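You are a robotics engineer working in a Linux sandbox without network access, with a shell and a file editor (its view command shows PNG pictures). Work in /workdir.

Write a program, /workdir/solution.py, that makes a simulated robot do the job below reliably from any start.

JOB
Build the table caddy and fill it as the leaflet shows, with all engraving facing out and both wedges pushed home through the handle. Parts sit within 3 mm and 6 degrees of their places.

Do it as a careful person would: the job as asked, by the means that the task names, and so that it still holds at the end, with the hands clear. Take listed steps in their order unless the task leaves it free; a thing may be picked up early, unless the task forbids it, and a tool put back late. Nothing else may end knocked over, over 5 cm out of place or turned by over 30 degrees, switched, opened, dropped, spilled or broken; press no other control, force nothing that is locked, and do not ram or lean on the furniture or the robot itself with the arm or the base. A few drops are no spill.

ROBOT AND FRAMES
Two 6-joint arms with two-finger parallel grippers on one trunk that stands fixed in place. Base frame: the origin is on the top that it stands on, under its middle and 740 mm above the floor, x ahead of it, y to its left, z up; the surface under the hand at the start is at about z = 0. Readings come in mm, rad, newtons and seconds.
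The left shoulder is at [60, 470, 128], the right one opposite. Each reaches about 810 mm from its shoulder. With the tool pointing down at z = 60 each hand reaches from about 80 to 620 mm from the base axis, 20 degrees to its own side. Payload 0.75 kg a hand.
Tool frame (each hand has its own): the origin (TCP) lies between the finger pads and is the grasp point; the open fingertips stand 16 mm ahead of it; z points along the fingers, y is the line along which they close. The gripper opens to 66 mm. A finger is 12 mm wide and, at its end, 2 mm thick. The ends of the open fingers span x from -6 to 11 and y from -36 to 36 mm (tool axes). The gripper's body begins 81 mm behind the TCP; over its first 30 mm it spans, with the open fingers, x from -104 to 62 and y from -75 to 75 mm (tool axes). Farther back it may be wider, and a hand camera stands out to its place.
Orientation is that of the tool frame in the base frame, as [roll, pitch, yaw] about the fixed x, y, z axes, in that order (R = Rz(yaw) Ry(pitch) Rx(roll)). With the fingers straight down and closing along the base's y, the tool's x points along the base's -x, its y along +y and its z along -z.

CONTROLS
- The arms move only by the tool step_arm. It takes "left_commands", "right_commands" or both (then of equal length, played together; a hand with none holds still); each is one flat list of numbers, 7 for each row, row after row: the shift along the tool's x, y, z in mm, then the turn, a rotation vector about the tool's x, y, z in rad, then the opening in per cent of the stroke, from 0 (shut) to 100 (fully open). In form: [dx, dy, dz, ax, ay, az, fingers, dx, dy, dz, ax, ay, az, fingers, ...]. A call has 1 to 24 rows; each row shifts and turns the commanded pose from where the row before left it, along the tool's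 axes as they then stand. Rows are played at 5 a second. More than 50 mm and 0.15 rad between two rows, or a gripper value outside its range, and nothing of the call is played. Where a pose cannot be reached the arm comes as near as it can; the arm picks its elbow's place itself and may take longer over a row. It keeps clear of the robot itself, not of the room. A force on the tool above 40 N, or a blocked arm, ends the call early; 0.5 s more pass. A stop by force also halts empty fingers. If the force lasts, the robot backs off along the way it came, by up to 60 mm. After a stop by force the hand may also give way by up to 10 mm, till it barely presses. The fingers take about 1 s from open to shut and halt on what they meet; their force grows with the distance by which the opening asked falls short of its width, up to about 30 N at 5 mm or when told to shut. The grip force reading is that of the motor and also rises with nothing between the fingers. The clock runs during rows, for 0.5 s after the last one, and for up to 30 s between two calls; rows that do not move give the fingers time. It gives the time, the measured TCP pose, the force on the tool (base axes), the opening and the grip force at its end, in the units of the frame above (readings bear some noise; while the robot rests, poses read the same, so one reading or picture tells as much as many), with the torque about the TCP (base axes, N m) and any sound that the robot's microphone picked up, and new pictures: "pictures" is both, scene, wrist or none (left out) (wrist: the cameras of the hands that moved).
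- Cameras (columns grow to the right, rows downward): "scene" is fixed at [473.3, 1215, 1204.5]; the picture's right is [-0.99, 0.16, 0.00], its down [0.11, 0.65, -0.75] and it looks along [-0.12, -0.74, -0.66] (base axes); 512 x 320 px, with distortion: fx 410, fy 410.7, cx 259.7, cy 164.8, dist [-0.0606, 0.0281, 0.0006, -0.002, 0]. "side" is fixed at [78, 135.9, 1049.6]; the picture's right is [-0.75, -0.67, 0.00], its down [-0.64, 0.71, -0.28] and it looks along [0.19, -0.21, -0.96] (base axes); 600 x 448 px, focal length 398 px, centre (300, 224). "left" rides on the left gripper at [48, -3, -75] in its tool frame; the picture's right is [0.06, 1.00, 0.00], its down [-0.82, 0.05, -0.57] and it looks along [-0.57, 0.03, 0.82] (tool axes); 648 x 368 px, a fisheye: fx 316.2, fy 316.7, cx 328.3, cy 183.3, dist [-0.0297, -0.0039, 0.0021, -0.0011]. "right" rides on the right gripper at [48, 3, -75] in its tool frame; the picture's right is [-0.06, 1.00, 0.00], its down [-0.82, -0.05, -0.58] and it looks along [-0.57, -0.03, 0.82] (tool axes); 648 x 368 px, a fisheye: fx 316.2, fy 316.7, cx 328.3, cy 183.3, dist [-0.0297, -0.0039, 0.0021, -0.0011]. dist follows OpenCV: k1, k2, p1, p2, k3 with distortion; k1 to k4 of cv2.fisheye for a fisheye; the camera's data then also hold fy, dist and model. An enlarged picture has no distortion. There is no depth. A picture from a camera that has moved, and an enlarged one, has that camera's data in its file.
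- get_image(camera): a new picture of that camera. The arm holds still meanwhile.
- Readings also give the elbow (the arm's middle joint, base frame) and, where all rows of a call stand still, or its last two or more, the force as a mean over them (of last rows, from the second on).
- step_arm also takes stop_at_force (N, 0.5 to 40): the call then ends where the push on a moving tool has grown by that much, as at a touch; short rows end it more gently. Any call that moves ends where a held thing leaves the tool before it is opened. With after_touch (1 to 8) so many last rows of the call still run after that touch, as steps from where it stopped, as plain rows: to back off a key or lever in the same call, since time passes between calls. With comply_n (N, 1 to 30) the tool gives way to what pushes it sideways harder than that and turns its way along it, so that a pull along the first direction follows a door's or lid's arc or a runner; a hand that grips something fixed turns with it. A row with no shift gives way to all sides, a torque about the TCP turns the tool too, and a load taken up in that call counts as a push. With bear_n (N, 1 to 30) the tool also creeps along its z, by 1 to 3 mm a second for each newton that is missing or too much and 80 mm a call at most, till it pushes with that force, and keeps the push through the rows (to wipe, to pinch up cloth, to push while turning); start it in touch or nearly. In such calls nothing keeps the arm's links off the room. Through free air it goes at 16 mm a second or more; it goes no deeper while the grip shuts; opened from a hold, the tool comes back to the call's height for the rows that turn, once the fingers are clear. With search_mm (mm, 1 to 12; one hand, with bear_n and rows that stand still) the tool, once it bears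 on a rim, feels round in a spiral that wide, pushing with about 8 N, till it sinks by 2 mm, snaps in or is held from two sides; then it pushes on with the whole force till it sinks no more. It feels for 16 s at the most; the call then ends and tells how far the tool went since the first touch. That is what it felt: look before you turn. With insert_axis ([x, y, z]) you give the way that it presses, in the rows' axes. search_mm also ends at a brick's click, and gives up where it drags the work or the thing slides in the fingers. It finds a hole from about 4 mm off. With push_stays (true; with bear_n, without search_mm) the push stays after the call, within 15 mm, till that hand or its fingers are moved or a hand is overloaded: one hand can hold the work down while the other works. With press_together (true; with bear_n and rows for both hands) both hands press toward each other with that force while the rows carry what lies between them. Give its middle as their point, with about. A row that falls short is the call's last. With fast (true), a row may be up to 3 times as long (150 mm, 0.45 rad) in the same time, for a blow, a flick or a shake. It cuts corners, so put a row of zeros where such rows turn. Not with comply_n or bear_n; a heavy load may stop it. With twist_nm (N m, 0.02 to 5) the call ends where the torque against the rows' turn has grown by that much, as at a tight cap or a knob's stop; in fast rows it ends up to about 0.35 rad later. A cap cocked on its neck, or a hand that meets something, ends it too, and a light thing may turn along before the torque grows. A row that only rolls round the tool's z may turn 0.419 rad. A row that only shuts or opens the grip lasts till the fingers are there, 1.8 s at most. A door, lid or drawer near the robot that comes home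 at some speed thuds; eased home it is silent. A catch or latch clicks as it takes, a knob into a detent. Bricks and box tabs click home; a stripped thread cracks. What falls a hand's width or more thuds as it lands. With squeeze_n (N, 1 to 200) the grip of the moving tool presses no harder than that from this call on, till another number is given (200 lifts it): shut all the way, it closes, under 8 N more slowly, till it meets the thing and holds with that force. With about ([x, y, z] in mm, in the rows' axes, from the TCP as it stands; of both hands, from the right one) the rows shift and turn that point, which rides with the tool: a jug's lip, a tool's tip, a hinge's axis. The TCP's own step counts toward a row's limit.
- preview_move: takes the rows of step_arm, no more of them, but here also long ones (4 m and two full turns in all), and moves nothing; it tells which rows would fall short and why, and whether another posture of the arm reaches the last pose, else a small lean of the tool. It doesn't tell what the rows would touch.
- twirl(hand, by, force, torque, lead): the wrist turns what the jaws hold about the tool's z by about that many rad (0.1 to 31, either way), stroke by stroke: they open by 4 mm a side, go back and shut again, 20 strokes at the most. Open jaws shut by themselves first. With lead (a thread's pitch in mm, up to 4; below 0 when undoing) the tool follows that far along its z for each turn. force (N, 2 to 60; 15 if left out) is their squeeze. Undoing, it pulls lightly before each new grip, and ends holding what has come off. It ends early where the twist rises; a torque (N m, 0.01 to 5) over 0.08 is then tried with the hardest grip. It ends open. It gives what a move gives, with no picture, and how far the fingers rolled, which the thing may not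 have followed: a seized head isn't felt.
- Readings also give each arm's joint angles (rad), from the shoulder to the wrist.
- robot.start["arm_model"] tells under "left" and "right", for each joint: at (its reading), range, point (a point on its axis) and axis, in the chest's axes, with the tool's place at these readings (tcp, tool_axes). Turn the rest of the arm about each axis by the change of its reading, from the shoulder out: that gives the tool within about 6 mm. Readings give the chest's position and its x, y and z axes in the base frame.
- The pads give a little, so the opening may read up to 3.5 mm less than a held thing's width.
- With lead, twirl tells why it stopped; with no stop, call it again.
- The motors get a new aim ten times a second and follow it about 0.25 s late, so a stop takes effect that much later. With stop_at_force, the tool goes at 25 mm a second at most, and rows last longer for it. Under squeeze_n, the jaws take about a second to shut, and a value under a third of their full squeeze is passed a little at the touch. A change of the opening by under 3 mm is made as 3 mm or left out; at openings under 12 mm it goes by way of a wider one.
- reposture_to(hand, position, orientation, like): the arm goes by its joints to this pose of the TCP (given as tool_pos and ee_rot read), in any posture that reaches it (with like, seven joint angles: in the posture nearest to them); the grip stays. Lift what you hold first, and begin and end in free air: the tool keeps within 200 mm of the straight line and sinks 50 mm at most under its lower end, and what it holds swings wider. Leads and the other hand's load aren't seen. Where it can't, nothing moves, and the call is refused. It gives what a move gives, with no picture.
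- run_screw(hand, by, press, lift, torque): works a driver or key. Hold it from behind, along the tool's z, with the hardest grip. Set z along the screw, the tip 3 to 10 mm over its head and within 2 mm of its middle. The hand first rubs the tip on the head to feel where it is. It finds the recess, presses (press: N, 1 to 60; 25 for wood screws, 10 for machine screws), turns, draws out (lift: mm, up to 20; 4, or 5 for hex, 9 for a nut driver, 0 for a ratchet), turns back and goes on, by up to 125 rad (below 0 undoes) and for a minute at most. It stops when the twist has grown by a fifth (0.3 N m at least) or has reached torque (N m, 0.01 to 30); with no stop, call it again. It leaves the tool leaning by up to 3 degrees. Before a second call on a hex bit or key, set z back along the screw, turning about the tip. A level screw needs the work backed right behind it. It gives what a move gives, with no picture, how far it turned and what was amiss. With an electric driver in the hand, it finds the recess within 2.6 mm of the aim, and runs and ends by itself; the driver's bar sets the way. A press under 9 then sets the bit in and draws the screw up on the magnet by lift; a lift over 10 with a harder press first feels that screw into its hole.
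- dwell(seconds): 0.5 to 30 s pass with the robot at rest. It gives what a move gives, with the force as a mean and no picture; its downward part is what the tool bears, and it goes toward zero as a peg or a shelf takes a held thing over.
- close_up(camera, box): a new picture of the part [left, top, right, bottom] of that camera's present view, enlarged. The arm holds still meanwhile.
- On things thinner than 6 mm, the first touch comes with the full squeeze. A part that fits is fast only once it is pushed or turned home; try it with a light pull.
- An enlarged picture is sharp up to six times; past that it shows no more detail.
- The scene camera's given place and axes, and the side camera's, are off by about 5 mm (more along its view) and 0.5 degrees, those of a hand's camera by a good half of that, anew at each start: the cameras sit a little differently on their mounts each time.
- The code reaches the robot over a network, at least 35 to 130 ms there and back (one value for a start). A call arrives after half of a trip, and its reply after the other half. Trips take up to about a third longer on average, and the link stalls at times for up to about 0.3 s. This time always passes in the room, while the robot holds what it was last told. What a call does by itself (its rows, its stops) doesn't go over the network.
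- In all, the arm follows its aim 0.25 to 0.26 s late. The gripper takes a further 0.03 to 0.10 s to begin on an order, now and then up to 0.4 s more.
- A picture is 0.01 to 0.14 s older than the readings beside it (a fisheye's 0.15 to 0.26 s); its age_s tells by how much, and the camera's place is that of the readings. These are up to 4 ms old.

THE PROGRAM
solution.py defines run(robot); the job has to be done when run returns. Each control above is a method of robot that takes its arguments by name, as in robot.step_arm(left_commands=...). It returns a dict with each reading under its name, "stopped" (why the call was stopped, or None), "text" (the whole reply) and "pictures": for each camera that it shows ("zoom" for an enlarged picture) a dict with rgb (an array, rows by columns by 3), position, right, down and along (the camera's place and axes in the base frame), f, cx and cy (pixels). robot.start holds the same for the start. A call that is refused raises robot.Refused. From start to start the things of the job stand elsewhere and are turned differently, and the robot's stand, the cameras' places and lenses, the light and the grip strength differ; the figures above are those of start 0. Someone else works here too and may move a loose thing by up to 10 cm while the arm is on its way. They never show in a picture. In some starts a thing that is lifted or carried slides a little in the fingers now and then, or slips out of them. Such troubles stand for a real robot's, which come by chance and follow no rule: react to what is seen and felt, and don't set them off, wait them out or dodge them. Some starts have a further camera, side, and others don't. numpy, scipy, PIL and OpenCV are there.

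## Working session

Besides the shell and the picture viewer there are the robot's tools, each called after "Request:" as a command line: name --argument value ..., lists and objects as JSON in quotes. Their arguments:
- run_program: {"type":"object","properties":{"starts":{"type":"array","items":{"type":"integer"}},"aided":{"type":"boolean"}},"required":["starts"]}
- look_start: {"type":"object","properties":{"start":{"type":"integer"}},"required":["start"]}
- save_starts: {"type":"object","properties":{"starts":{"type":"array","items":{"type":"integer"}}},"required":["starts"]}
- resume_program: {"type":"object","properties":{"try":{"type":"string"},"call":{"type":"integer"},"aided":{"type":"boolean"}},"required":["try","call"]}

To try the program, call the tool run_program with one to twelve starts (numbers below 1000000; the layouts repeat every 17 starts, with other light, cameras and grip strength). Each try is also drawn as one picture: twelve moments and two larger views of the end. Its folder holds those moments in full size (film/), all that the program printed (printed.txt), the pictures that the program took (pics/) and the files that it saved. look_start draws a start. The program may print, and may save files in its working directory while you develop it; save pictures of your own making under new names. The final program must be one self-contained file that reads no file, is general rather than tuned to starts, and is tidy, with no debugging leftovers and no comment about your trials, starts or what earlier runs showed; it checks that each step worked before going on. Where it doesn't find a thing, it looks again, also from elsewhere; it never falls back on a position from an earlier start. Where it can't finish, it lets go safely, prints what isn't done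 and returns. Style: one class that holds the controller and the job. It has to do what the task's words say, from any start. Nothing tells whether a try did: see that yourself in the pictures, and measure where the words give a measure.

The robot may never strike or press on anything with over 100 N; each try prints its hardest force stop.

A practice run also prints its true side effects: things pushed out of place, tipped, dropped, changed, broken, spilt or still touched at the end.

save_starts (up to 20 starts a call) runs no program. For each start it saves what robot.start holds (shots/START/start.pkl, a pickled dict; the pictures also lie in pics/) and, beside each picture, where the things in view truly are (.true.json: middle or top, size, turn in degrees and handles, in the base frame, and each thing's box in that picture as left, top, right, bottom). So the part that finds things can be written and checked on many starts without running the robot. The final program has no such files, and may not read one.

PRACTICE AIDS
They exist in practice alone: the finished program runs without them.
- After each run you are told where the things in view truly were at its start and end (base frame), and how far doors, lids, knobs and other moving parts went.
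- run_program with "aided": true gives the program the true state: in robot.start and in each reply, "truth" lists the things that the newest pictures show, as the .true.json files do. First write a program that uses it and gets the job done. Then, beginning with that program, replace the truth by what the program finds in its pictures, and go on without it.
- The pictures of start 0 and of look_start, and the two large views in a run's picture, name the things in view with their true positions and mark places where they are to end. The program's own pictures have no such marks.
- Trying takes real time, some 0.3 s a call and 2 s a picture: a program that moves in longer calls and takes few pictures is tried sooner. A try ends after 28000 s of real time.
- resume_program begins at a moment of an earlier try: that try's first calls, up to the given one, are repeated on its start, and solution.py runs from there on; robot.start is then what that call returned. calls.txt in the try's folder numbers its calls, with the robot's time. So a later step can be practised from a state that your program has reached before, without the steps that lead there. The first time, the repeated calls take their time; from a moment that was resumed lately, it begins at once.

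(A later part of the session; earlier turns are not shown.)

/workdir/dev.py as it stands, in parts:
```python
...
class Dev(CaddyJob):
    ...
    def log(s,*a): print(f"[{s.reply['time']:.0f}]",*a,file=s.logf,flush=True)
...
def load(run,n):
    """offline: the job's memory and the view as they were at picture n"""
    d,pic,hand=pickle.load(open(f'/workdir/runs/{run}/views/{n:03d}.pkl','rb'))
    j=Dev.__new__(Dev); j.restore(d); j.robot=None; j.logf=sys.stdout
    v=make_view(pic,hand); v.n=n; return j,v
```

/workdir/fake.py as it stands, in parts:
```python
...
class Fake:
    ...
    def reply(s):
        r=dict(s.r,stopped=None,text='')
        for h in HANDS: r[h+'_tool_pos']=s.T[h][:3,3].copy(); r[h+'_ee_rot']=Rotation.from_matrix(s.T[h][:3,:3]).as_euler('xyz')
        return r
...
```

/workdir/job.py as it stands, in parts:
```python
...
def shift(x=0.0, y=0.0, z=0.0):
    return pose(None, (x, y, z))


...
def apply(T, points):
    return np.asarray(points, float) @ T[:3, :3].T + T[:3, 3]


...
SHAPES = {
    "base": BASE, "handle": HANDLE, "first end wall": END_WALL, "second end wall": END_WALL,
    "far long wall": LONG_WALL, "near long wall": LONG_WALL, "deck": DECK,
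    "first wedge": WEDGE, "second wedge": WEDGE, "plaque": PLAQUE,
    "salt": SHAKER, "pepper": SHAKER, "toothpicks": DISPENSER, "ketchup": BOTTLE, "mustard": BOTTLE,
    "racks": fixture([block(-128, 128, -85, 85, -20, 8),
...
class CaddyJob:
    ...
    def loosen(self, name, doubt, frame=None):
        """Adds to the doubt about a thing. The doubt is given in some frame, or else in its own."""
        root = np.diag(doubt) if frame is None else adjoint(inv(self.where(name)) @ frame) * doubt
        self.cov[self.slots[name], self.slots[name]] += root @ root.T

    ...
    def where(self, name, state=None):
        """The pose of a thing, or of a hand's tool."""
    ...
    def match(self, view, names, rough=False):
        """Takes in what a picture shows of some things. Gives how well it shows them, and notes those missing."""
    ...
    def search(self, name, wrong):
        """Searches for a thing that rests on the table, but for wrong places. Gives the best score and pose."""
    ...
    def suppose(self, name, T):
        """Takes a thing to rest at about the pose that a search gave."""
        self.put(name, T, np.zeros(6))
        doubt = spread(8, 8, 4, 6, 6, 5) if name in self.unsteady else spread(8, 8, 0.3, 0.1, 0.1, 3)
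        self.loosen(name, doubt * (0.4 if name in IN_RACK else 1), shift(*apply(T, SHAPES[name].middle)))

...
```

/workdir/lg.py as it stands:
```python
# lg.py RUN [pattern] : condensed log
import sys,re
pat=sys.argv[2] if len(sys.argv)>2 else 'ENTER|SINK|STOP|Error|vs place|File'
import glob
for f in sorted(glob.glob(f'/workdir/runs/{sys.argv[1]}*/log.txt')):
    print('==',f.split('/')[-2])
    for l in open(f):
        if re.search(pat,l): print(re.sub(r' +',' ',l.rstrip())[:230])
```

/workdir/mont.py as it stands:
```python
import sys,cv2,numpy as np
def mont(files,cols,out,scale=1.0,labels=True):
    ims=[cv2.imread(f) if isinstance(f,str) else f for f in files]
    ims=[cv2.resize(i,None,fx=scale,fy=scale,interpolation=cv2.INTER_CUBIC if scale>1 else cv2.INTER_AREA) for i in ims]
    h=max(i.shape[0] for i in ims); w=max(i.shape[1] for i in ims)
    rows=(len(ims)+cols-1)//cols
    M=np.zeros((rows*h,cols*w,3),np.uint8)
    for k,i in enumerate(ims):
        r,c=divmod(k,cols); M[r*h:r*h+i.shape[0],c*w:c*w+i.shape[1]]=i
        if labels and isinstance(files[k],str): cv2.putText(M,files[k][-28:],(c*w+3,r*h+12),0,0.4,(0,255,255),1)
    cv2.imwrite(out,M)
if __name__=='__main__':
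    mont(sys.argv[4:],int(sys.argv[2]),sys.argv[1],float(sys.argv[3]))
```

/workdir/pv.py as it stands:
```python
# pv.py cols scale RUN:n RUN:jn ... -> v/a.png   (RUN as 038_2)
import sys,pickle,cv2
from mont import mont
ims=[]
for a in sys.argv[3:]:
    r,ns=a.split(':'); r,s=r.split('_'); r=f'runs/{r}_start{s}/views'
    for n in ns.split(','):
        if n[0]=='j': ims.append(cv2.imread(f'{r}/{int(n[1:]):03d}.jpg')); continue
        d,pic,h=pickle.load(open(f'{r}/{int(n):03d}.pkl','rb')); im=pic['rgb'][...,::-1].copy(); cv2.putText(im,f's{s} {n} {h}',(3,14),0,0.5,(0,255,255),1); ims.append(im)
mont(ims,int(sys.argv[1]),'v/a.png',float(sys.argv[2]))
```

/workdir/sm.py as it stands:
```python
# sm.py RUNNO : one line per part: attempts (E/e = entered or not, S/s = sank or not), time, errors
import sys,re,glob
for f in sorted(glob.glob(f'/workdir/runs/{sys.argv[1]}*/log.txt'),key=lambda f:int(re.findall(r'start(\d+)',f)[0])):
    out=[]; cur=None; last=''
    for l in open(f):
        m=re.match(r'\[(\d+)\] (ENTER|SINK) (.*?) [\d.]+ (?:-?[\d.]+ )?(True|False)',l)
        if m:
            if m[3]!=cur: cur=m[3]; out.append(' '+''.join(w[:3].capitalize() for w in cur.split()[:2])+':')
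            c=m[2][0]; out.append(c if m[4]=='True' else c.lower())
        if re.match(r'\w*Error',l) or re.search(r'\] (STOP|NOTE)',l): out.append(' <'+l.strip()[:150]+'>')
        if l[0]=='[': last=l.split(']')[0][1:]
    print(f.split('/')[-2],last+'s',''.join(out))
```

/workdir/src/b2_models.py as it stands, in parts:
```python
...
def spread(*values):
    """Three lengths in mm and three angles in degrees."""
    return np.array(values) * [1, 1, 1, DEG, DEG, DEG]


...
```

```bash
cd /workdir; python3 sm.py 063; python3 lg.py 063 'NOTE|STOP|RESCUED|DRAG' | cut -c1-200
```

```text
063_start120 1888s  Han:ES FirEnd:ES SecEnd:ES NeaLon:ESSES FarLon:ESSES Dec:ESS Pla:ESS SecWed:ESS FirWed:ESS Sal:ESS Pep:ESS Too:ESS Ket:ESS Mus:ESS Pla:ESS
063_start121 2147s  Han:eES FirEnd:ES SecEnd:ES NeaLon:ESSES FarLon:ESSES Dec:ESS Pla:eeeeeESS SecWed:ESS FirWed:ESS Sal:ESS Pep:ESS Too:ESS Ket:ESS Mus:ESseESS Pla:ESS
063_start122 2572s  Han:ES FirEnd:ES SecEnd:ES NeaLon:ESSeES FarLon:ESSES Dec:ESS Pla:ESS SecWed:ESS <[1029] NOTE the first wedge isn't seen over the caddy | RuntimeError step set_in> FirWed:ESS <[1484] NOTE the first wedge isn't found | RuntimeError locate find>ESS Sal:ESS Pep:eeeeESS Too:ESS Ket:ESS Mus:ESS Pla:ESS
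063_start123 2820s  Han:eES FirEnd:ES SecEnd:ES NeaLon:ESSeeeeeESSeeEseES <[985] STOP stopped in row 6 (left hand): the held thing left the tool; the commanded pose is now the measured one ["left joints allow a turn about the> <[985] NOTE the left arm was stopped: stopped in row 6 (left hand): the held thing left the tool; the commanded pose is now the measured one | RuntimeE> FarLon:ESSeeeEseESSeES Dec:ESS Pla:eeeeESS SecWed:ESS FirWed:ESS Sal:ESS Pep:eeeESS Too:EsESS Ket:ESS Mus:ESS Pla:ESS
063_start124 2091s  <[178] NOTE aside mustard> Mus:ESS Han:ES FirEnd:ES SecEnd:ES NeaLon:ESSeES FarLon:ESSES Dec:ESS Pla:eESsESsESsESS SecWed:ESS FirWed:ESS Sal:ESS Pep:ESS Too:ESS Ket:ESS Mus:ESS Pla:ESS
063_start125 2047s  <[188] NOTE aside ketchup> Ket:ESS <[244] NOTE aside mustard> Mus:ESS Han:ES FirEnd:ES SecEnd:ES <[653] STOP stopped in row 5 (left hand): the held thing left the tool; the commanded pose is now the measured one ["left joints allow a turn about the> <[653] NOTE the left arm was stopped: stopped in row 5 (left hand): the held thing left the tool; the commanded pose is now the measured one | RuntimeE> NeaLon:ESSES FarLon:ESSeES Dec:ESS Pla:ESS SecWed:ESS FirWed:ESS Sal:ESS Pep:ESS Too:ESS Ket:ESS Mus:ESS Pla:ESS
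== 063_start120
== 063_start121
== 063_start122
[1029] NOTE the first wedge isn't seen over the caddy | RuntimeError step set_in
[1484] NOTE the first wedge isn't found | RuntimeError locate find
[1745] RESCUED first wedge
== 063_start123
[985] STOP stopped in row 6 (left hand): the held thing left the tool; the commanded pose is now the measured one ["left joints allow a turn about the tool's z of: [2.618, -3.491]", 'stopped in row 6 
[985] NOTE the left arm was stopped: stopped in row 6 (left hand): the held thing left the tool; the commanded pose is now the measured one | RuntimeError step set_in travel play play
[1142] RESCUED far long wall
== 063_start124
[178] NOTE aside mustard
== 063_start125
[188] NOTE aside ketchup
[244] NOTE aside mustard
[653] STOP stopped in row 5 (left hand): the held thing left the tool; the commanded pose is now the measured one ["left joints allow a turn about the tool's z of: [1.92, -4.014]", 'stopped in row 5 (
[653] NOTE the left arm was stopped: stopped in row 5 (left hand): the held thing left the tool; the commanded pose is now the measured one | RuntimeError step fetch pick pick slide play play
```

View /workdir/runs/063_start124/film.png

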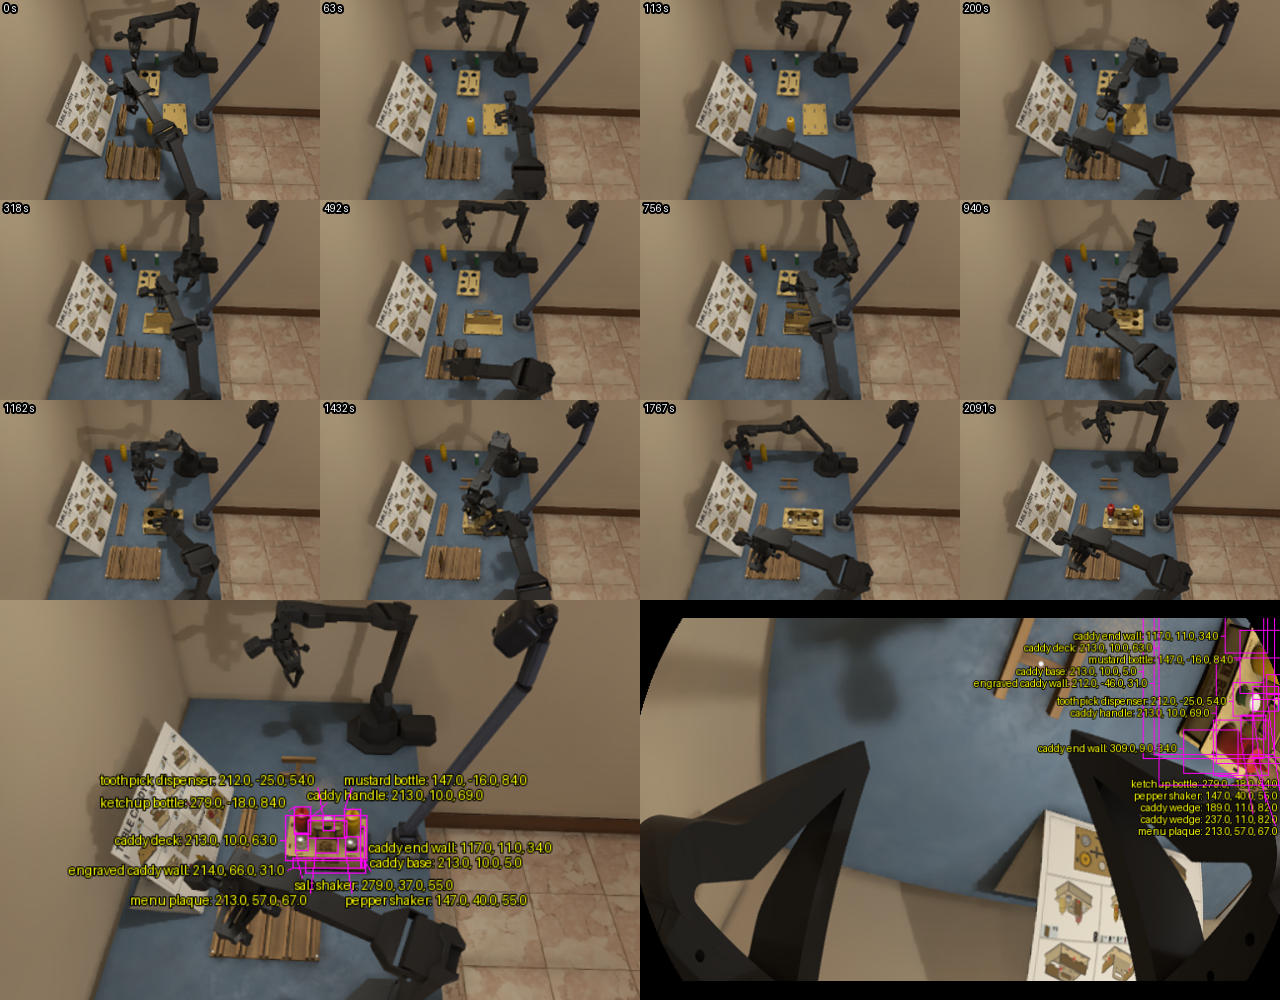

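```bash
cd /workdir && grep -h "wedge vs place" runs/06[1-3]*/log.txt | sed 's/  */ /g' | cut -c1-90; python3 lg.py 063_start122 'FALLEN|CHECK first wedge|NOTE|SEARCH first|RESC|MARK trouble' | cut -c1-170 | head -70
```

```text
[1143] second wedge vs place [ 1.5 -1. -0.6 0.7 -0. 1.8]
[1251] first wedge vs place [ 0.9 -0.1 -0.8 0.6 -0. 0.8]
[1194] second wedge vs place [-0.5 -1.6 0.2 1.4 -0.3 0.8]
[1316] first wedge vs place [ 1.3 -0.8 0.6 -0.5 -0.2 -0.3]
[1033] second wedge vs place [ 0.8 -1. 0.3 0.6 -0. 2.2]
[1142] first wedge vs place [ 0.7 -0.4 0.2 -0.7 0.1 1. ]
[1009] second wedge vs place [ 1.3 -0.5 -0.6 -0. -0.4 0.8]
[1108] first wedge vs place [ 0.9 -0.1 -0.3 -1.1 0.1 -0.6]
[1270] second wedge vs place [-1.1 -0.4 -0.4 0.4 -0.2 0.7]
[1229] second wedge vs place [ 0.5 -0.4 -0. -0.8 -0.1 -0.6]
[1320] first wedge vs place [ 1. -0.5 -0.2 0.3 0.3 1.3]
[1388] first wedge vs place [ 0.3 -0.8 0.2 -0.8 -0.3 0.6]
[1029] second wedge vs place [ 0.1 -0.7 -0.2 -0.1 -0.5 0.6]
[1136] first wedge vs place [ 0.9 -0.2 -0.3 -0.7 -0.3 -0.1]
[1150] second wedge vs place [ 0.5 -0.5 0.8 -0.8 0. 0.1]
[1258] first wedge vs place [ 1.2 -0.6 -0.1 -0.3 -0.1 1.7]
[978] second wedge vs place [ 0.4 -0.5 -0.1 -0.5 0. 0.6]
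[1794] first wedge vs place [ 0.2 -0. -0.4 0.3 0.8 -0.5]
[1848] second wedge vs place [ 1.2 -0.1 -0.5 0.6 -0.6 0.4]
[1926] first wedge vs place [ 1.3 -0.1 -0.4 -0.2 0.1 1. ]
[1212] second wedge vs place [ 0.3 -0.2 -0.5 -0.1 -0.5 0.6]
[1317] first wedge vs place [ 0.6 -0.3 -0.2 -0.4 -0.2 -0.7]
[1201] second wedge vs place [-0.1 -0.7 -0.2 0.1 -0.5 0.5]
[1305] first wedge vs place [ 0.5 -0.2 -0.2 -0.6 -0.1 0.2]
== 063_start122
[991] CHECK first wedge 30 True [ 400.8 -150. 24.7] n [-1. -0.01 -0. ]
[1029] NOTE the first wedge isn't seen over the caddy | RuntimeError step set_in
[1029] MARK trouble580 call 580
[1082] CHECK first wedge 30 False [ 400.9 -149.9 24.6] n [-1. -0.01 -0. ]
[1086] CHECK first wedge 55 False [ 400.9 -149.9 24.6] n [-1. -0.01 -0. ]
[1108] FALLEN first wedge 0.6 [ 369. -154. 6.] n [-0.51 0. 0.86] x [-0.15 0.99 -0.09] 4 1.9s
[1118] CHECK first wedge 35 False [ 368.9 -154.1 5.9] n [-0.51 0. 0.86]
[1126] CHECK first wedge 0 False [ 368.9 -154.1 5.9] n [-0.51 0. 0.86]
[1135] CHECK first wedge -35 False [ 368.9 -154.1 5.9] n [-0.51 0. 0.86]
[1141] FALLEN first wedge 0.11 [ 484. -160. 32.] n [-0.93 0.09 0.36] x [-0.1 -1. 0.01] 6 2.1s
[1148] CHECK first wedge 35 False [ 484.4 -160.2 32.2] n [-0.93 0.09 0.36]
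[1152] CHECK first wedge 0 False [ 484.4 -160.2 32.2] n [-0.93 0.09 0.36]
[1156] CHECK first wedge -35 False [ 484.4 -160.2 32.2] n [-0.93 0.09 0.36]
[1166] FALLEN first wedge 0.25 [ 386. -150. 16.] n [-0.43 -0.08 0.9 ] x [ 0.22 -0.97 0.02] 8 2.6s
[1177] CHECK first wedge 35 False [ 376.5 -143.4 12.6] n [-0.43 -0.08 0.9 ]
[1183] CHECK first wedge 0 False [ 385.7 -150.3 16.3] n [-0.43 -0.08 0.9 ]
[1187] CHECK first wedge -35 False [ 385.7 -150.3 16.3] n [-0.43 -0.08 0.9 ]
[1200] FALLEN first wedge 0.14 [ 477. -102. 34.] n [-0.99 -0.14 -0.09] x [ 0.15 -0.99 -0.08] 10 3.5s
[1210] CHECK first wedge 35 False [ 477.5 -102.2 34.2] n [-0.99 -0.14 -0.09]
[1214] CHECK first wedge 0 False [ 477.5 -102.2 34.2] n [-0.99 -0.14 -0.09]
[1217] CHECK first wedge -35 False [ 477.5 -102.2 34.2] n [-0.99 -0.14 -0.09]
[1228] FALLEN first wedge 0.29 [ 468. -149. 29.] n [-0.77 0.12 -0.63] x [-0.15 -0.99 -0. ] 12 3.4s
[1238] CHECK first wedge 35 False [ 468.3 -149. 29.5] n [-0.77 0.12 -0.63]
[1246] CHECK first wedge 0 False [ 468.3 -149. 29.5] n [-0.77 0.12 -0.63]
[1251] CHECK first wedge -35 False [ 468.3 -149. 29.5] n [-0.77 0.12 -0.63]
[1264] FALLEN first wedge 0.31 [ 468. -122. 29.] n [-0.77 0.19 -0.61] x [-0.2 -0.98 -0.05] 14 3.3s
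[1274] CHECK first wedge 35 False [ 467.6 -122.3 29.4] n [-0.77 0.19 -0.61]
[1283] CHECK first wedge 0 False [ 467.6 -122.3 29.4] n [-0.77 0.19 -0.61]
[1289] CHECK first wedge -35 False [ 467.6 -122.3 29.4] n [-0.77 0.19 -0.61]
[1298] FALLEN first wedge 0.26 [ 400. -150. 23.] n [-0.26 0.07 -0.96] x [0.05 1. 0.06] 16 3.4s
[1310] CHECK first wedge 35 False [ 401.7 -149.7 22.9] n [-0.26 0.03 -0.97]
[1318] CHECK first wedge 0 False [ 404.1 -144.8 22.6] n [-0.26 0.02 -0.97]
[1322] CHECK first wedge -35 True [ 404.5 -144.5 22.6] n [-0.26 0.03 -0.97]
[1340] FALLEN first wedge 0.82 [ 364. -156. 7.] n [ 0.13 -0.02 -0.99] x [-0.98 -0.18 -0.12] 18 3.8s
[1349] CHECK first wedge 35 True [ 364.6 -155.4 6.9] n [ 0.15 -0.02 -0.99]
[1354] CHECK first wedge 0 False [ 364.6 -155.4 6.9] n [ 0.15 -0.02 -0.99]
[1357] CHECK first wedge -35 False [ 364.4 -155.1 7.3] n [ 0.18 -0. -0.98]
[1372] FALLEN first wedge 0.32 [ 386. -152. 13.] n [ 0.59 -0.14 -0.79] x [ 0.03 0.99 -0.16] 20 2.7s
[1384] CHECK first wedge 35 False [ 385.7 -152.2 12.5] n [ 0.59 -0.14 -0.79]
[1386] CHECK first wedge 0 False [ 385.7 -152.2 12.5] n [ 0.59 -0.14 -0.79]
[1394] CHECK first wedge -35 False [ 385.7 -152.2 12.5] n [ 0.59 -0.14 -0.79]
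[1411] FALLEN first wedge 0.11 [ 478. -163. 31.] n [-0.96 -0.27 -0.07] x [ 0.25 -0.95 0.2 ] 22 3.0s
[1422] CHECK first wedge 35 False [ 477.8 -162.9 31.5] n [-0.96 -0.27 -0.07]
[1425] CHECK first wedge 0 False [ 477.8 -162.9 31.5] n [-0.96 -0.27 -0.07]
[1428] CHECK first wedge -35 False [ 477.8 -162.9 31.5] n [-0.96 -0.27 -0.07]
[1440] FALLEN first wedge 0.08 [ 491. -119. 68.] n [-0.99 -0.09 -0.08] x [ 0.09 -0.99 0.08] 24 2.7s
[1456] FALLEN first wedge 0.11 [482. -94. 30.] n [-0.98 -0.02 0.2 ] x [ 0.03 -1. 0.06] 26 3.3s
[1465] CHECK first wedge 35 False [480.5 -85.8 21.3] n [-0.98 -0.02 0.2 ]
[1468] CHECK first wedge 0 False [480.5 -85.8 21.3] n [-0.98 -0.02 0.2 ]
[1471] CHECK first wedge -35 False [480.5 -85.8 21.3] n [-0.98 -0.02 0.2 ]
[1484] NOTE the first wedge isn't found | RuntimeError locate find
[1484] MARK trouble780 call 780
[1511] FALLEN first wedge 0.85 [ 364. -156. 7.] n [ 0.14 -0.06 -0.99] x [-0.99 -0.09 -0.13] 4 1.4s
[1521] CHECK first wedge 35 False [ 364.2 -155.8 6.8] n [ 0.14 -0.06 -0.99]
[1527] CHECK first wedge 0 False [ 365.4 -155.5 6.5] n [ 0.15 -0.03 -0.99]
[1530] CHECK first wedge -35 False [ 364.7 -155.8 6.6] n [ 0.15 -0.02 -0.99]
[1536] FALLEN first wedge 0.27 [ 386. -151. 16.] n [-0.54 -0.13 0.83] x [ 0.25 -0.97 0. ] 6 2.1s
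[1542] CHECK first wedge 35 False [ 377.1 -144.3 11.4] n [-0.54 -0.13 0.83]
[1546] CHECK first wedge 0 False [ 377.1 -144.3 11.4] n [-0.54 -0.13 0.83]
[1549] CHECK first wedge -35 False [ 385.9 -151.3 15.9] n [-0.54 -0.13 0.83]
[1561] FALLEN first wedge 0.12 [ 475. -118. 33.] n [-0.93 0.05 -0.37] x [-0.01 -0.99 -0.11] 8 2.7s
[1571] CHECK first wedge 35 False [ 474.7 -118.5 32.7] n [-0.93 0.05 -0.37]
[1574] CHECK first wedge 0 False [ 474.7 -118.5 32.7] n [-0.93 0.05 -0.37]
[1577] CHECK first wedge -35 False [ 474.7 -118.5 32.7] n [-0.93 0.05 -0.37]
[1583] FALLEN first wedge 0.09 [ 484. -162. 33.] n [-0.9 0.07 0.43] x [-0.05 -1. 0.05] 10 3.2s
[1594] FALLEN first wedge 0.13 [ 484. -162. 33.] n [-0.93 0.15 0.34] x [-0.11 -0.99 0.11] 12 3.0s
[1599] CHECK first wedge 35 False [ 483.8 -162.3 32.9] n [-0.93 0.15 0.34]
[1603] CHECK first wedge 0 False [ 483.8 -162.3 32.9] n [-0.93 0.15 0.34]
[1606] CHECK first wedge -35 False [ 483.8 -162.3 32.9] n [-0.93 0.15 0.34]
```

```bash
cd /workdir && awk '/^\[134[0-9]\]|^\[135[0-9]\]|^\[152[0-9]\]|^\[1530\]|^\[16[1-9][0-9]\]/' runs/063_start122/log.txt | grep -E "fit|CHECK|FALLEN|ORIENT|WAYS" | sed 's/  */ /g' | cut -c1-150 | head -80
```

```text
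[1340] fit 242 left rough {'base': (1.0, 67), 'deck': (0.93, 286), 'handle': (0.94, 116), 'first end wall': (1.0, 10), 'second wedge': (0.81, 38)} 0.3
[1340] FALLEN first wedge 0.82 [ 364. -156. 7.] n [ 0.13 -0.02 -0.99] x [-0.98 -0.18 -0.12] 18 3.8s
[1349] fit 243 left rough {'first wedge': (0.73, 57)} 0.15s
[1349] fit 243 left rough {'first wedge': (0.5, 39)} 0.05s
[1349] WAYS first wedge 243 [0.47 0.19] None
[1349] ORIENT first wedge 243 0.47 diff 0.28 kept
[1349] fit 243 left rough {'first wedge': (0.75, 57)} 0.09s
[1349] fit 243 left rough {'first wedge': (0.75, 57)} 0.10s
[1349] CHECK first wedge 35 True [ 364.6 -155.4 6.9] n [ 0.15 -0.02 -0.99]
[1354] fit 244 left rough {'first wedge': (0.54, 54)} 0.15s
[1354] fit 244 left rough {'first wedge': (0.44, 38)} 0.05s
[1354] WAYS first wedge 244 [0.35 0.16] None
[1354] ORIENT first wedge 244 0.35 diff 0.187 kept
[1354] fit 244 left rough {'first wedge': (0.54, 54)} 0.06s
[1354] fit 244 left rough {'first wedge': (0.54, 54)} 0.05s
[1354] fit 244 left rough {} 0.01s
[1354] CHECK first wedge 0 False [ 364.6 -155.4 6.9] n [ 0.15 -0.02 -0.99]
[1357] fit 245 left rough {'first wedge': (0.69, 59)} 0.15s
[1357] fit 245 left rough {'first wedge': (0.69, 32)} 0.05s
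[1357] WAYS first wedge 245 [0.51 0.27] None
[1357] ORIENT first wedge 245 0.51 diff 0.24 kept
[1357] fit 245 left rough {'first wedge': (0.63, 59)} 0.06s
[1357] fit 245 left rough {'first wedge': (0.63, 59)} 0.06s
[1357] CHECK first wedge -35 False [ 364.4 -155.1 7.3] n [ 0.18 -0. -0.98]
[1521] fit 269 left rough {'first wedge': (0.49, 54)} 0.11s
[1521] fit 269 left rough {'first wedge': (0.45, 39)} 0.03s
[1521] WAYS first wedge 269 [0.32 0.17] None
[1521] ORIENT first wedge 269 0.32 diff 0.147 kept
[1521] fit 269 left rough {'first wedge': (0.51, 54)} 0.04s
[1521] fit 269 left rough {'first wedge': (0.51, 54)} 0.05s
[1521] fit 269 left rough {} 0.00s
[1521] CHECK first wedge 35 False [ 364.2 -155.8 6.8] n [ 0.14 -0.06 -0.99]
[1527] fit 270 left rough {'first wedge': (0.62, 44)} 0.11s
[1527] fit 270 left rough {'first wedge': (0.46, 26)} 0.04s
[1527] WAYS first wedge 270 [0.33 0.13] None
[1527] ORIENT first wedge 270 0.33 diff 0.2 kept
[1527] fit 270 left rough {'first wedge': (0.61, 43)} 0.04s
[1527] fit 270 left rough {'first wedge': (0.61, 43)} 0.04s
[1527] CHECK first wedge 0 False [ 365.4 -155.5 6.5] n [ 0.15 -0.03 -0.99]
[1530] fit 271 left rough {'first wedge': (0.58, 47)} 0.12s
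[1530] fit 271 left rough {'first wedge': (0.46, 26)} 0.04s
[1530] WAYS first wedge 271 [0.32 0.13] None
[1530] ORIENT first wedge 271 0.32 diff 0.187 kept
[1530] fit 271 left rough {'first wedge': (0.59, 48)} 0.04s
[1530] fit 271 left rough {'first wedge': (0.59, 48)} 0.05s
[1530] CHECK first wedge -35 False [ 364.7 -155.8 6.6] n [ 0.15 -0.02 -0.99]
[1613] fit 290 left rough {'deck': (0.92, 128), 'handle': (0.5, 8)} 0.25s
[1613] fit 290 left rough {'deck': (0.92, 128)} 0.12s
[1613] FALLEN first wedge 0.18 [ 472. -118. 72.] n [-0.09 -0.25 -0.96] x [ 0.93 -0.37 0.01] 14 2.7s
[1620] fit 291 left rough {'first wedge': (0.09, 77)} 0.14s
[1620] fit 291 left rough {'first wedge': (0.15, 70)} 0.06s
[1620] WAYS first wedge 291 [0.09 0.15] None
[1620] ORIENT first wedge 291 0.15 diff -0.056 TURNED
[1620] fit 291 left rough {'first wedge': (0.15, 70)} 0.06s
[1620] fit 291 left rough {'first wedge': (0.14, 69)} 0.06s
[1620] fit 291 left rough {} 0.00s
[1620] CHECK first wedge 35 False [ 466.4 -107. 69.6] n [-0.09 -0.25 -0.96]
[1623] fit 292 left rough {'first wedge': (0.13, 75)} 0.16s
[1623] fit 292 left rough {'first wedge': (0.16, 77)} 0.04s
[1623] WAYS first wedge 292 [0.12 0.16] None
[1623] ORIENT first wedge 292 0.16 diff -0.036 TURNED
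[1623] fit 292 left rough {'first wedge': (0.16, 77)} 0.04s
[1623] fit 292 left rough {'first wedge': (0.15, 77)} 0.04s
[1623] fit 292 left rough {} 0.00s
[1623] CHECK first wedge 0 False [ 471.7 -117.6 71.9] n [-0.09 -0.25 -0.96]
[1626] fit 293 left rough {'first wedge': (0.13, 62)} 0.17s
[1626] fit 293 left rough {'first wedge': (0.13, 64)} 0.07s
[1626] WAYS first wedge 293 [0.12 0.09] None
[1626] ORIENT first wedge 293 0.12 diff 0.027 kept
[1626] fit 293 left rough {'first wedge': (0.15, 62)} 0.04s
[1626] fit 293 left rough {'first wedge': (0.13, 62)} 0.04s
[1626] fit 293 left rough {} 0.00s
[1626] CHECK first wedge -35 False [ 471.7 -117.6 71.9] n [-0.09 -0.25 -0.96]
[1633] fit 294 right rough {'base': (0.99, 98), 'deck': (0.96, 40), 'second end wall': (0.91, 34)} 0.15s
[1636] fit 295 right rough {'deck': (0.93, 97), 'plaque': (1.0, 40)} 0.16s
[1636] FALLEN first wedge 0.14 [ 504. -165. 125.] n [ 0.12 -0.06 0.99] x [ 0.15 -0.99 -0.08] 16 2.6s
[1647] fit 296 left rough {'first wedge': (0.32, 63)} 0.15s
[1647] fit 296 left rough {'first wedge': (0.17, 76)} 0.05s
[1647] WAYS first wedge 296 [0.21 0.13] None
[1647] ORIENT first wedge 296 0.21 diff 0.082 kept
```

```bash
cd /workdir && python3 pv.py 3 0.8 063_122:j243,j244,j245,j270,j271,269; awk '/^\[16[4-9][0-9]\]|^\[17[0-4][0-9]\]/' runs/063_start122/log.txt | grep -E "CHECK|FALLEN|GRASP|SEIZED|MEET" | sed 's/  */ /g' | cut -c1-150 | tail -14
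```

```text
[1684] CHECK first wedge -35 True [ 364.7 -154.7 7.8] n [ 0.28 0. -0.96]
[1688] CHECK base 0 True [219.1 12.5 5.4] n [-0. 0. 1.]
[1688] GRASP none left first wedge 0 0.0s
[1688] GRASP none left first wedge 8 0.0s
[1688] GRASP none left first wedge 8 0.0s
[1688] GRASP left first wedge 3.6 w 5.6 at [-7. 24. 0.] skew [0. 0. 0.] q [-57. 9. 115. -57. 29. 81.] z [-0.04 -0.7 -0.71] 0.0s
[1688] GRASP left first wedge 3.3 w 5.6 at [-7. 24. 0.] skew [0. 0. 0.] q [-57. 9. 116. -58. 29. -98.] z [-0.04 -0.7 -0.71] 0.0s
[1688] GRASP left first wedge 3.6 w 5.6 at [-7. 24. 0.] skew [0. 0. 0.] q [-57. 9. 115. -57. 29. 81.] z [-0.04 -0.7 -0.71] 0.0s
[1688] GRASP right first wedge 4.5 w 12 at [13. 6. -2.] skew [0. 0. 0.] q [ 57. 15. 120. -46. 34. 84.] z [ 0.51 0.05 -0.86] 0.1s
[1688] GRASP left first wedge 0.4 w 16 at [-8. 26. -3.] skew [0. 0. 0.] q [-65. 52. 52. 7. 40. 16.] z [ 0.32 -0.49 -0.81] 0.1s
[1705] SEIZED right first wedge opening 10.8
[1707] MEET first wedge 2 [-7. 24. 0.] [ 242. -1. 314. 118. -4. -138.] 1.1s
[1707] GRASP left first wedge 3.3 w 5.6 at [-7. 24. 0.] skew [0. 0. 0.] q [-57. 9. 116. -58. 29. -98.] z [-0.04 -0.7 -0.71] 0.0s
[1737] SEIZED left first wedge opening 4.3
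```

View /workdir/v/a.png

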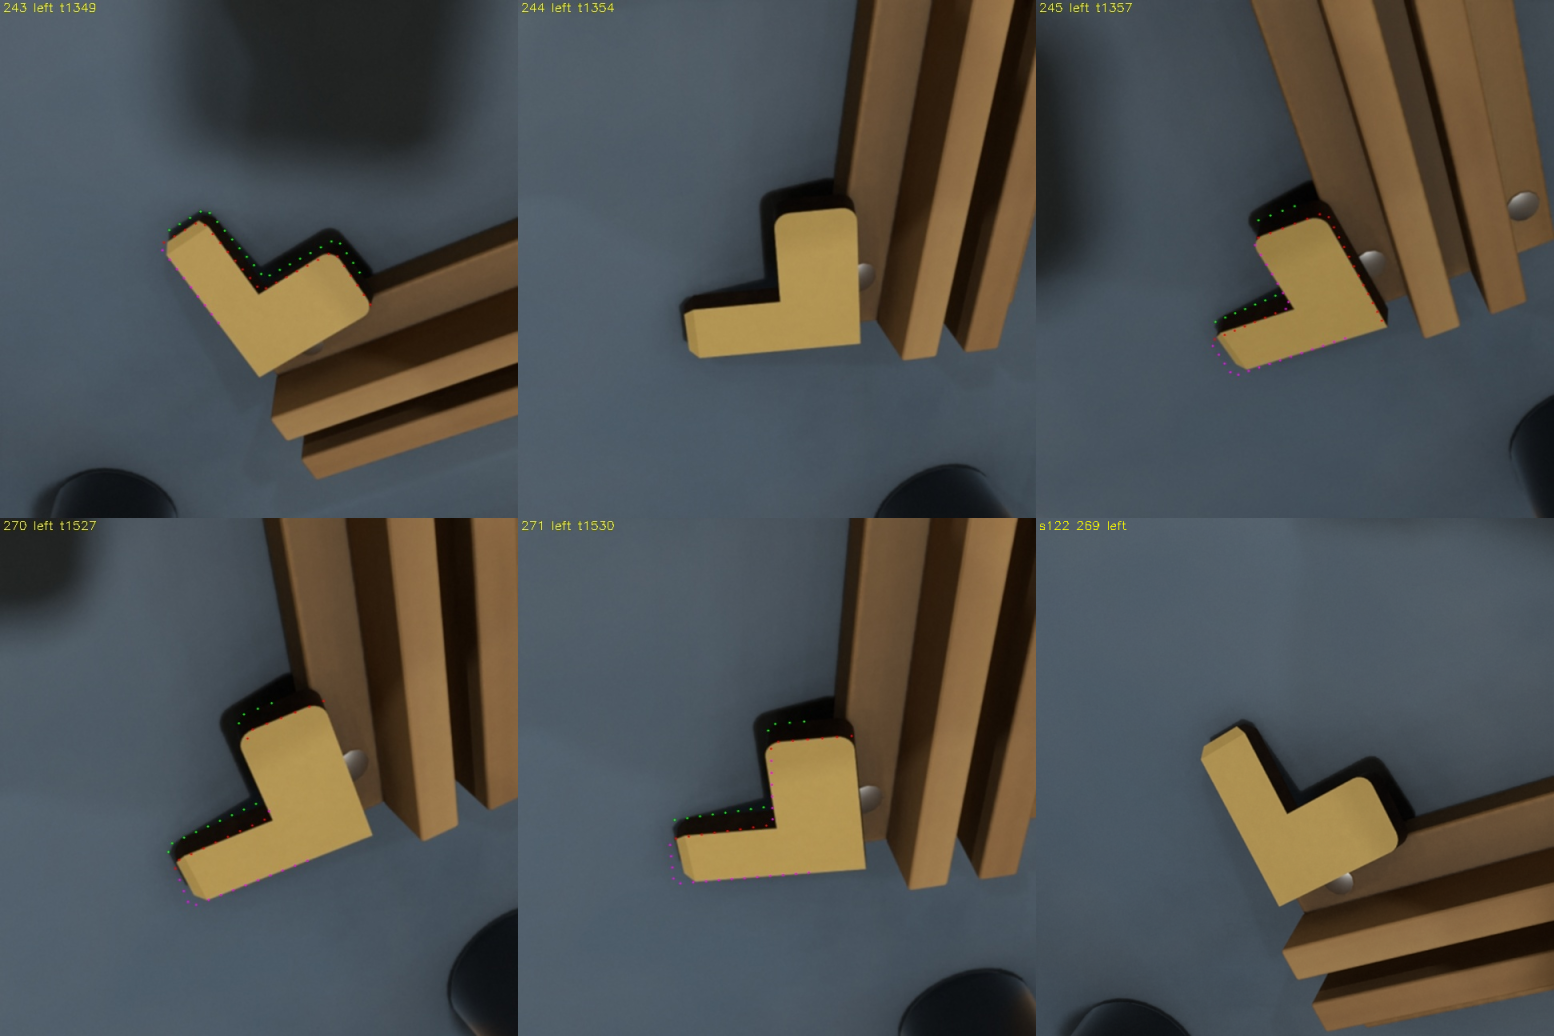

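```bash
cd /workdir && cat > t27.py <<'E'
from dev import *
import glob,re
cases=[]
for f in sorted(glob.glob('runs/0[4-6][0-9]_*/log.txt')):
    L=open(f).read().split('\n'); d=os.path.dirname(f)[5:]
    last=None
    for i,l in enumerate(L):
        m=re.search(r'FALLEN (\w+ wedge) ([\d.]+)',l)
        if m: last=(m[1],float(m[2]))
        m=re.search(r'ORIENT (\w+ wedge) (\d+)',l)
        if m and last: cases.append((d,int(m[2]),m[1],last[1]))
print(len(cases))
W0=job.WEDGE
def variant(k):
    W=copy.copy(W0)
    if k&1:
        keep=W.points[:,0]<17.5; W.points,W.normals=W.points[keep],W.normals[keep]
    return W
res=[]
for d,n,name,score in cases:
    if score<0.45 and n%4: continue
    row=[]
    for k in range(4):
        try: j,v=load(d,n)
        except Exception: break
        j.log=lambda *a:None
        W=variant(k); job.SHAPES[name]=W
        T=j.where(name); j.suppose(name,T)
        if k&2: j.loosen(name,spread(0,0,0,8,8,5),shift(*apply(T,W.middle)))
        sh=j.match(v,[name],True).get(name,0); row.append(sh)
        job.SHAPES[name]=W0
    if len(row)==4: res.append((score,*row)); print(d,n,score,np.round(row,2)) if d.startswith('063') and score>0.45 else 0
res=np.array(res)
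for lab,m in (('good',res[:,0]>=0.45),('bad',res[:,0]<0.45)):
    print(lab,m.sum(),res[m,1:].mean(0),(res[m,1:]>0.68).mean(0))
E
timeout 550 python3 t27.py
```

```text
54
063_start122 208 0.6 [0.   0.   0.   0.72]
063_start122 209 0.6 [0.   0.   0.   0.62]
063_start122 210 0.6 [0.   0.   0.   0.78]
063_start122 243 0.82 [0.73 0.71 0.63 0.65]
063_start122 244 0.82 [0.   0.69 0.7  0.71]
063_start122 245 0.82 [0.69 0.71 0.84 0.77]
063_start122 269 0.85 [0.   0.62 0.69 0.7 ]
063_start122 270 0.85 [0.62 0.68 0.71 0.72]
063_start122 271 0.85 [0.58 0.65 0.74 0.72]
063_start122 301 0.86 [0.69 0.69 0.7  0.69]
063_start122 302 0.86 [0.71 0.69 0.71 0.69]
063_start122 303 0.86 [0.77 0.86 0.83 0.83]
good 12 [0.4  0.52 0.54 0.72] [0.42 0.58 0.67 0.83]
bad 11 [0.06 0.08 0.12 0.14] [0.09 0.09 0.09 0.09]
```

```bash
cd /workdir && awk '/^\[99[1-9]\]|^\[10[0-8][0-9]\]/' runs/063_start122/log.txt | grep -v "run left\|miss " | sed 's/  */ /g' | cut -c1-190 | head -50
```

```text
[991] watch left [-31, 42, 285, 0] True got -30 43 275
[991] fit 193 left rough {'first wedge': (0.92, 24)} 0.10s
[991] CHECK first wedge 30 True [ 400.8 -150. 24.7] n [-1. -0.01 -0. ]
[994] watch left [-71, 18, 285, 0] True got -69 16 293
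[994] fit 194 left rough {'base': (0.99, 86), 'handle': (0.87, 61), 'second wedge': (0.85, 13), 'deck': (0.91, 355)} 0.20s
[994] CHECK base 0 True [218.6 12.6 5.4] n [-0. 0. 1.]
[994] GRASP none left first wedge 0 0.0s
[994] GRASP left first wedge 2.7 w 5.6 at [-7. 24. 0.] skew [0. 0. 0.] q [-54. 55. 48. -36. 44. 55.] [-57. 9. 115. -57. 29. 81.] z [ 0.01 -0.71 -0.71] [-0.04 -0.7 -0.71] 0.0s
[994] GRASP left first wedge 2.7 w 5.6 at [-7. 24. 0.] skew [0. 0. 0.] q [-54. 55. 48. -36. 44. 55.] [-57. 9. 115. -57. 29. 81.] z [ 0.01 -0.71 -0.71] [-0.04 -0.7 -0.71] 0.0s
[994] approach left first wedge [ 401. -141. 33.] z [ 0.01 -0.71 -0.71] y [1. 0.01 0. ]
[998] fit 195 left rough {'first wedge': (0.63, 24)} 0.02s
[1006] fit 196 left rough {'first wedge': (0.78, 18)} 0.03s
[1008] SEIZED left first wedge opening 4.3
[1010] MARK held_first_wedge call 572
[1024] watch right [175, 45, 320] True got 158 41 298
[1024] fit 197 left rough {'first wedge': (0.0, 14), 'deck': (0.98, 198)} 0.18s
[1024] fit 197 left rough {'deck': (0.98, 198)} 0.10s
[1024] fit 198 right rough {'base': (1.0, 126), 'handle': (0.96, 65), 'first wedge': (0.14, 39), 'second wedge': (0.83, 24), 'deck': (0.95, 458)} 0.24s
[1024] fit 198 right rough {'base': (1.0, 126), 'handle': (0.96, 65), 'first wedge': (0.2, 24), 'second wedge': (0.83, 24), 'deck': (0.93, 466)} 0.16s
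[1024] fit 198 right rough {'base': (1.0, 126), 'handle': (0.96, 65), 'second wedge': (0.83, 24), 'deck': (0.96, 456)} 0.15s
[1029] watch right [150, 35, 320] True got 140 31 287
[1029] fit 199 left rough {'first wedge': (0.0, 14), 'deck': (0.98, 196)} 0.20s
[1029] fit 199 left rough {'deck': (0.98, 196)} 0.10s
[1029] fit 200 right rough {'base': (0.85, 77), 'handle': (0.95, 97), 'first wedge': (0.17, 42), 'second wedge': (0.9, 24), 'deck': (0.94, 264)} 0.22s
[1029] fit 200 right rough {'base': (0.85, 77), 'handle': (0.95, 97), 'first wedge': (0.28, 42), 'second wedge': (0.9, 24), 'deck': (0.95, 261)} 0.15s
[1029] fit 200 right rough {'base': (0.85, 77), 'handle': (0.95, 97), 'second wedge': (0.9, 24), 'deck': (0.94, 264)} 0.14s
[1029] NOTE the first wedge isn't seen over the caddy | RuntimeError step set_in
[1029] MARK trouble580 call 580
[1030] realign left 1.3 False
[1043] fit 201 left rough {'first wedge': (0.0, 14)} 0.02s
[1043] fit 201 left rough {} 0.00s
[1068] ENTER first wedge 16 0.0 True [ 1.2 -4.7 -0.5 1.3 -4.7 -0.5] F [-5.3, 5.7, 0.7]
[1069] SINK first wedge 10 True [ 1.3 0.3 -0.8 1.3 0.3 -0.8] F [-5.8, 8.8, 0.2] base [219. 13. 177.]
[1072] SINK first wedge 0 True [ 1.2 -0.8 -1.3 1.3 -0.9 -1.2] F [-7.2, 9.7, 0.7] base [219. 13. 177.]
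[1077] realign left 0.2 False
[1082] realign left 0.7 False
[1082] watch left [-31, 42, 285, 0] True got -30 44 266
[1082] fit 202 left rough {'first wedge': (0.42, 22)} 0.14s
[1082] fit 202 left rough {} 0.00s
[1082] CHECK first wedge 30 False [ 400.9 -149.9 24.6] n [-1. -0.01 -0. ]
[1086] realign left 0.2 False
[1086] watch left [-6, 42, 285, 0] True got -17 50 276
[1086] fit 203 left rough {'first wedge': (0.46, 20)} 0.10s
[1086] fit 203 left rough {} 0.00s
[1086] CHECK first wedge 55 False [ 400.9 -149.9 24.6] n [-1. -0.01 -0. ]
```

```bash
cd /workdir && python3 - <<'E'
from dev import *
for n in (196,197,199,201,202):
    j,v=load('063_start122',n); print(n,j.reply['time'],j.reply['left_opening'],j.reply['left_gripper_force'],j.opening['left'],j.reply['text'].split('\n')[-3:])
for t in('held_first_wedge','trouble580'):
    d=pickle.load(open(f'runs/063_start122/mark_{t}.pkl','rb')); print(t,d['reply']['left_opening'],d['reply']['left_gripper_force'],[x for x in d['reply'].get('truth',[]) if 'wedge' in x['name']])
E
sed -n 568,582p runs/063_start122/calls.txt; python3 pv.py 3 0.7 063_122:j195,j196,197,198,199,201
```

```text
196 1005.6 17.2 0.1 16.6 ["left joints allow a turn about the tool's z of: [1.92, -4.014]", 'chest position: [0.1, 0.0, 127.9]', 'chest axes: [[1.0, 0.0, 0.0], [0.0, 1.0, 0.0], [0.0, 0.0, 1.0]]']
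197 1024.4 4.3 32.4 0 ["right joints allow a turn about the tool's z of: [5.411, -0.524]", 'chest position: [0.1, 0.0, 127.9]', 'chest axes: [[1.0, 0.0, 0.0], [0.0, 1.0, 0.0], [0.0, 0.0, 1.0]]']
199 1028.7 4.3 33.2 0 ["right joints allow a turn about the tool's z of: [4.538, -1.396]", 'chest position: [0.1, 0.0, 127.9]', 'chest axes: [[1.0, 0.0, 0.0], [0.0, 1.0, 0.0], [0.0, 0.0, 1.0]]']
201 1043.1 4.3 33.1 0 ["left joints allow a turn about the tool's z of: [2.094, -3.84]", 'chest position: [0.1, 0.0, 127.9]', 'chest axes: [[1.0, 0.0, 0.0], [0.0, 1.0, 0.0], [0.0, 0.0, 1.0]]']
202 1082.5 65.9 0.1 66.0 ['right_elbow: [56.9, -470.9, 433.8]', 'chest position: [0.1, 0.0, 127.9]', 'chest axes: [[1.0, 0.0, 0.0], [0.0, 1.0, 0.0], [0.0, 0.0, 1.0]]']
held_first_wedge 65.9 0.0 [{'name': 'caddy wedge', 'centre': [190.0, 14.0, 82.0], 'size': [36.0, 32.0, 6.0], 'yaw': -94.0, 'tilt': 90, 'foot_top_z': [66.0, 98.0]}, {'name': 'caddy wedge', 'centre': [358.0, -160.0, 32.0], 'size': [36.0, 32.0, 6.0], 'yaw': -170.0, 'tilt': 164, 'foot_top_z': [23.0, 40.0]}]
trouble580 4.3 33.2 [{'name': 'caddy wedge', 'centre': [190.0, 14.0, 82.0], 'size': [36.0, 32.0, 6.0], 'yaw': -94.0, 'tilt': 90, 'foot_top_z': [66.0, 98.0]}, {'name': 'caddy wedge', 'centre': [239.0, 50.0, 97.0], 'size': [36.0, 32.0, 6.0], 'yaw': -93.0, 'tilt': 87, 'foot_top_z': [73.0, 121.0]}]
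568 1005.6 s step_arm
569 1005.6 s close_up
570 1007.0 s step_arm
571 1008.4 s step_arm
572 1009.9 s step_arm
573 1014.8 s step_arm
574 1020.4 s step_arm
575 1024.4 s step_arm
576 1024.4 s close_up
577 1024.8 s close_up
578 1028.7 s step_arm
579 1028.7 s close_up
580 1029.1 s close_up
581 1030.5 s reposture_to
582 1032.3 s step_arm
```

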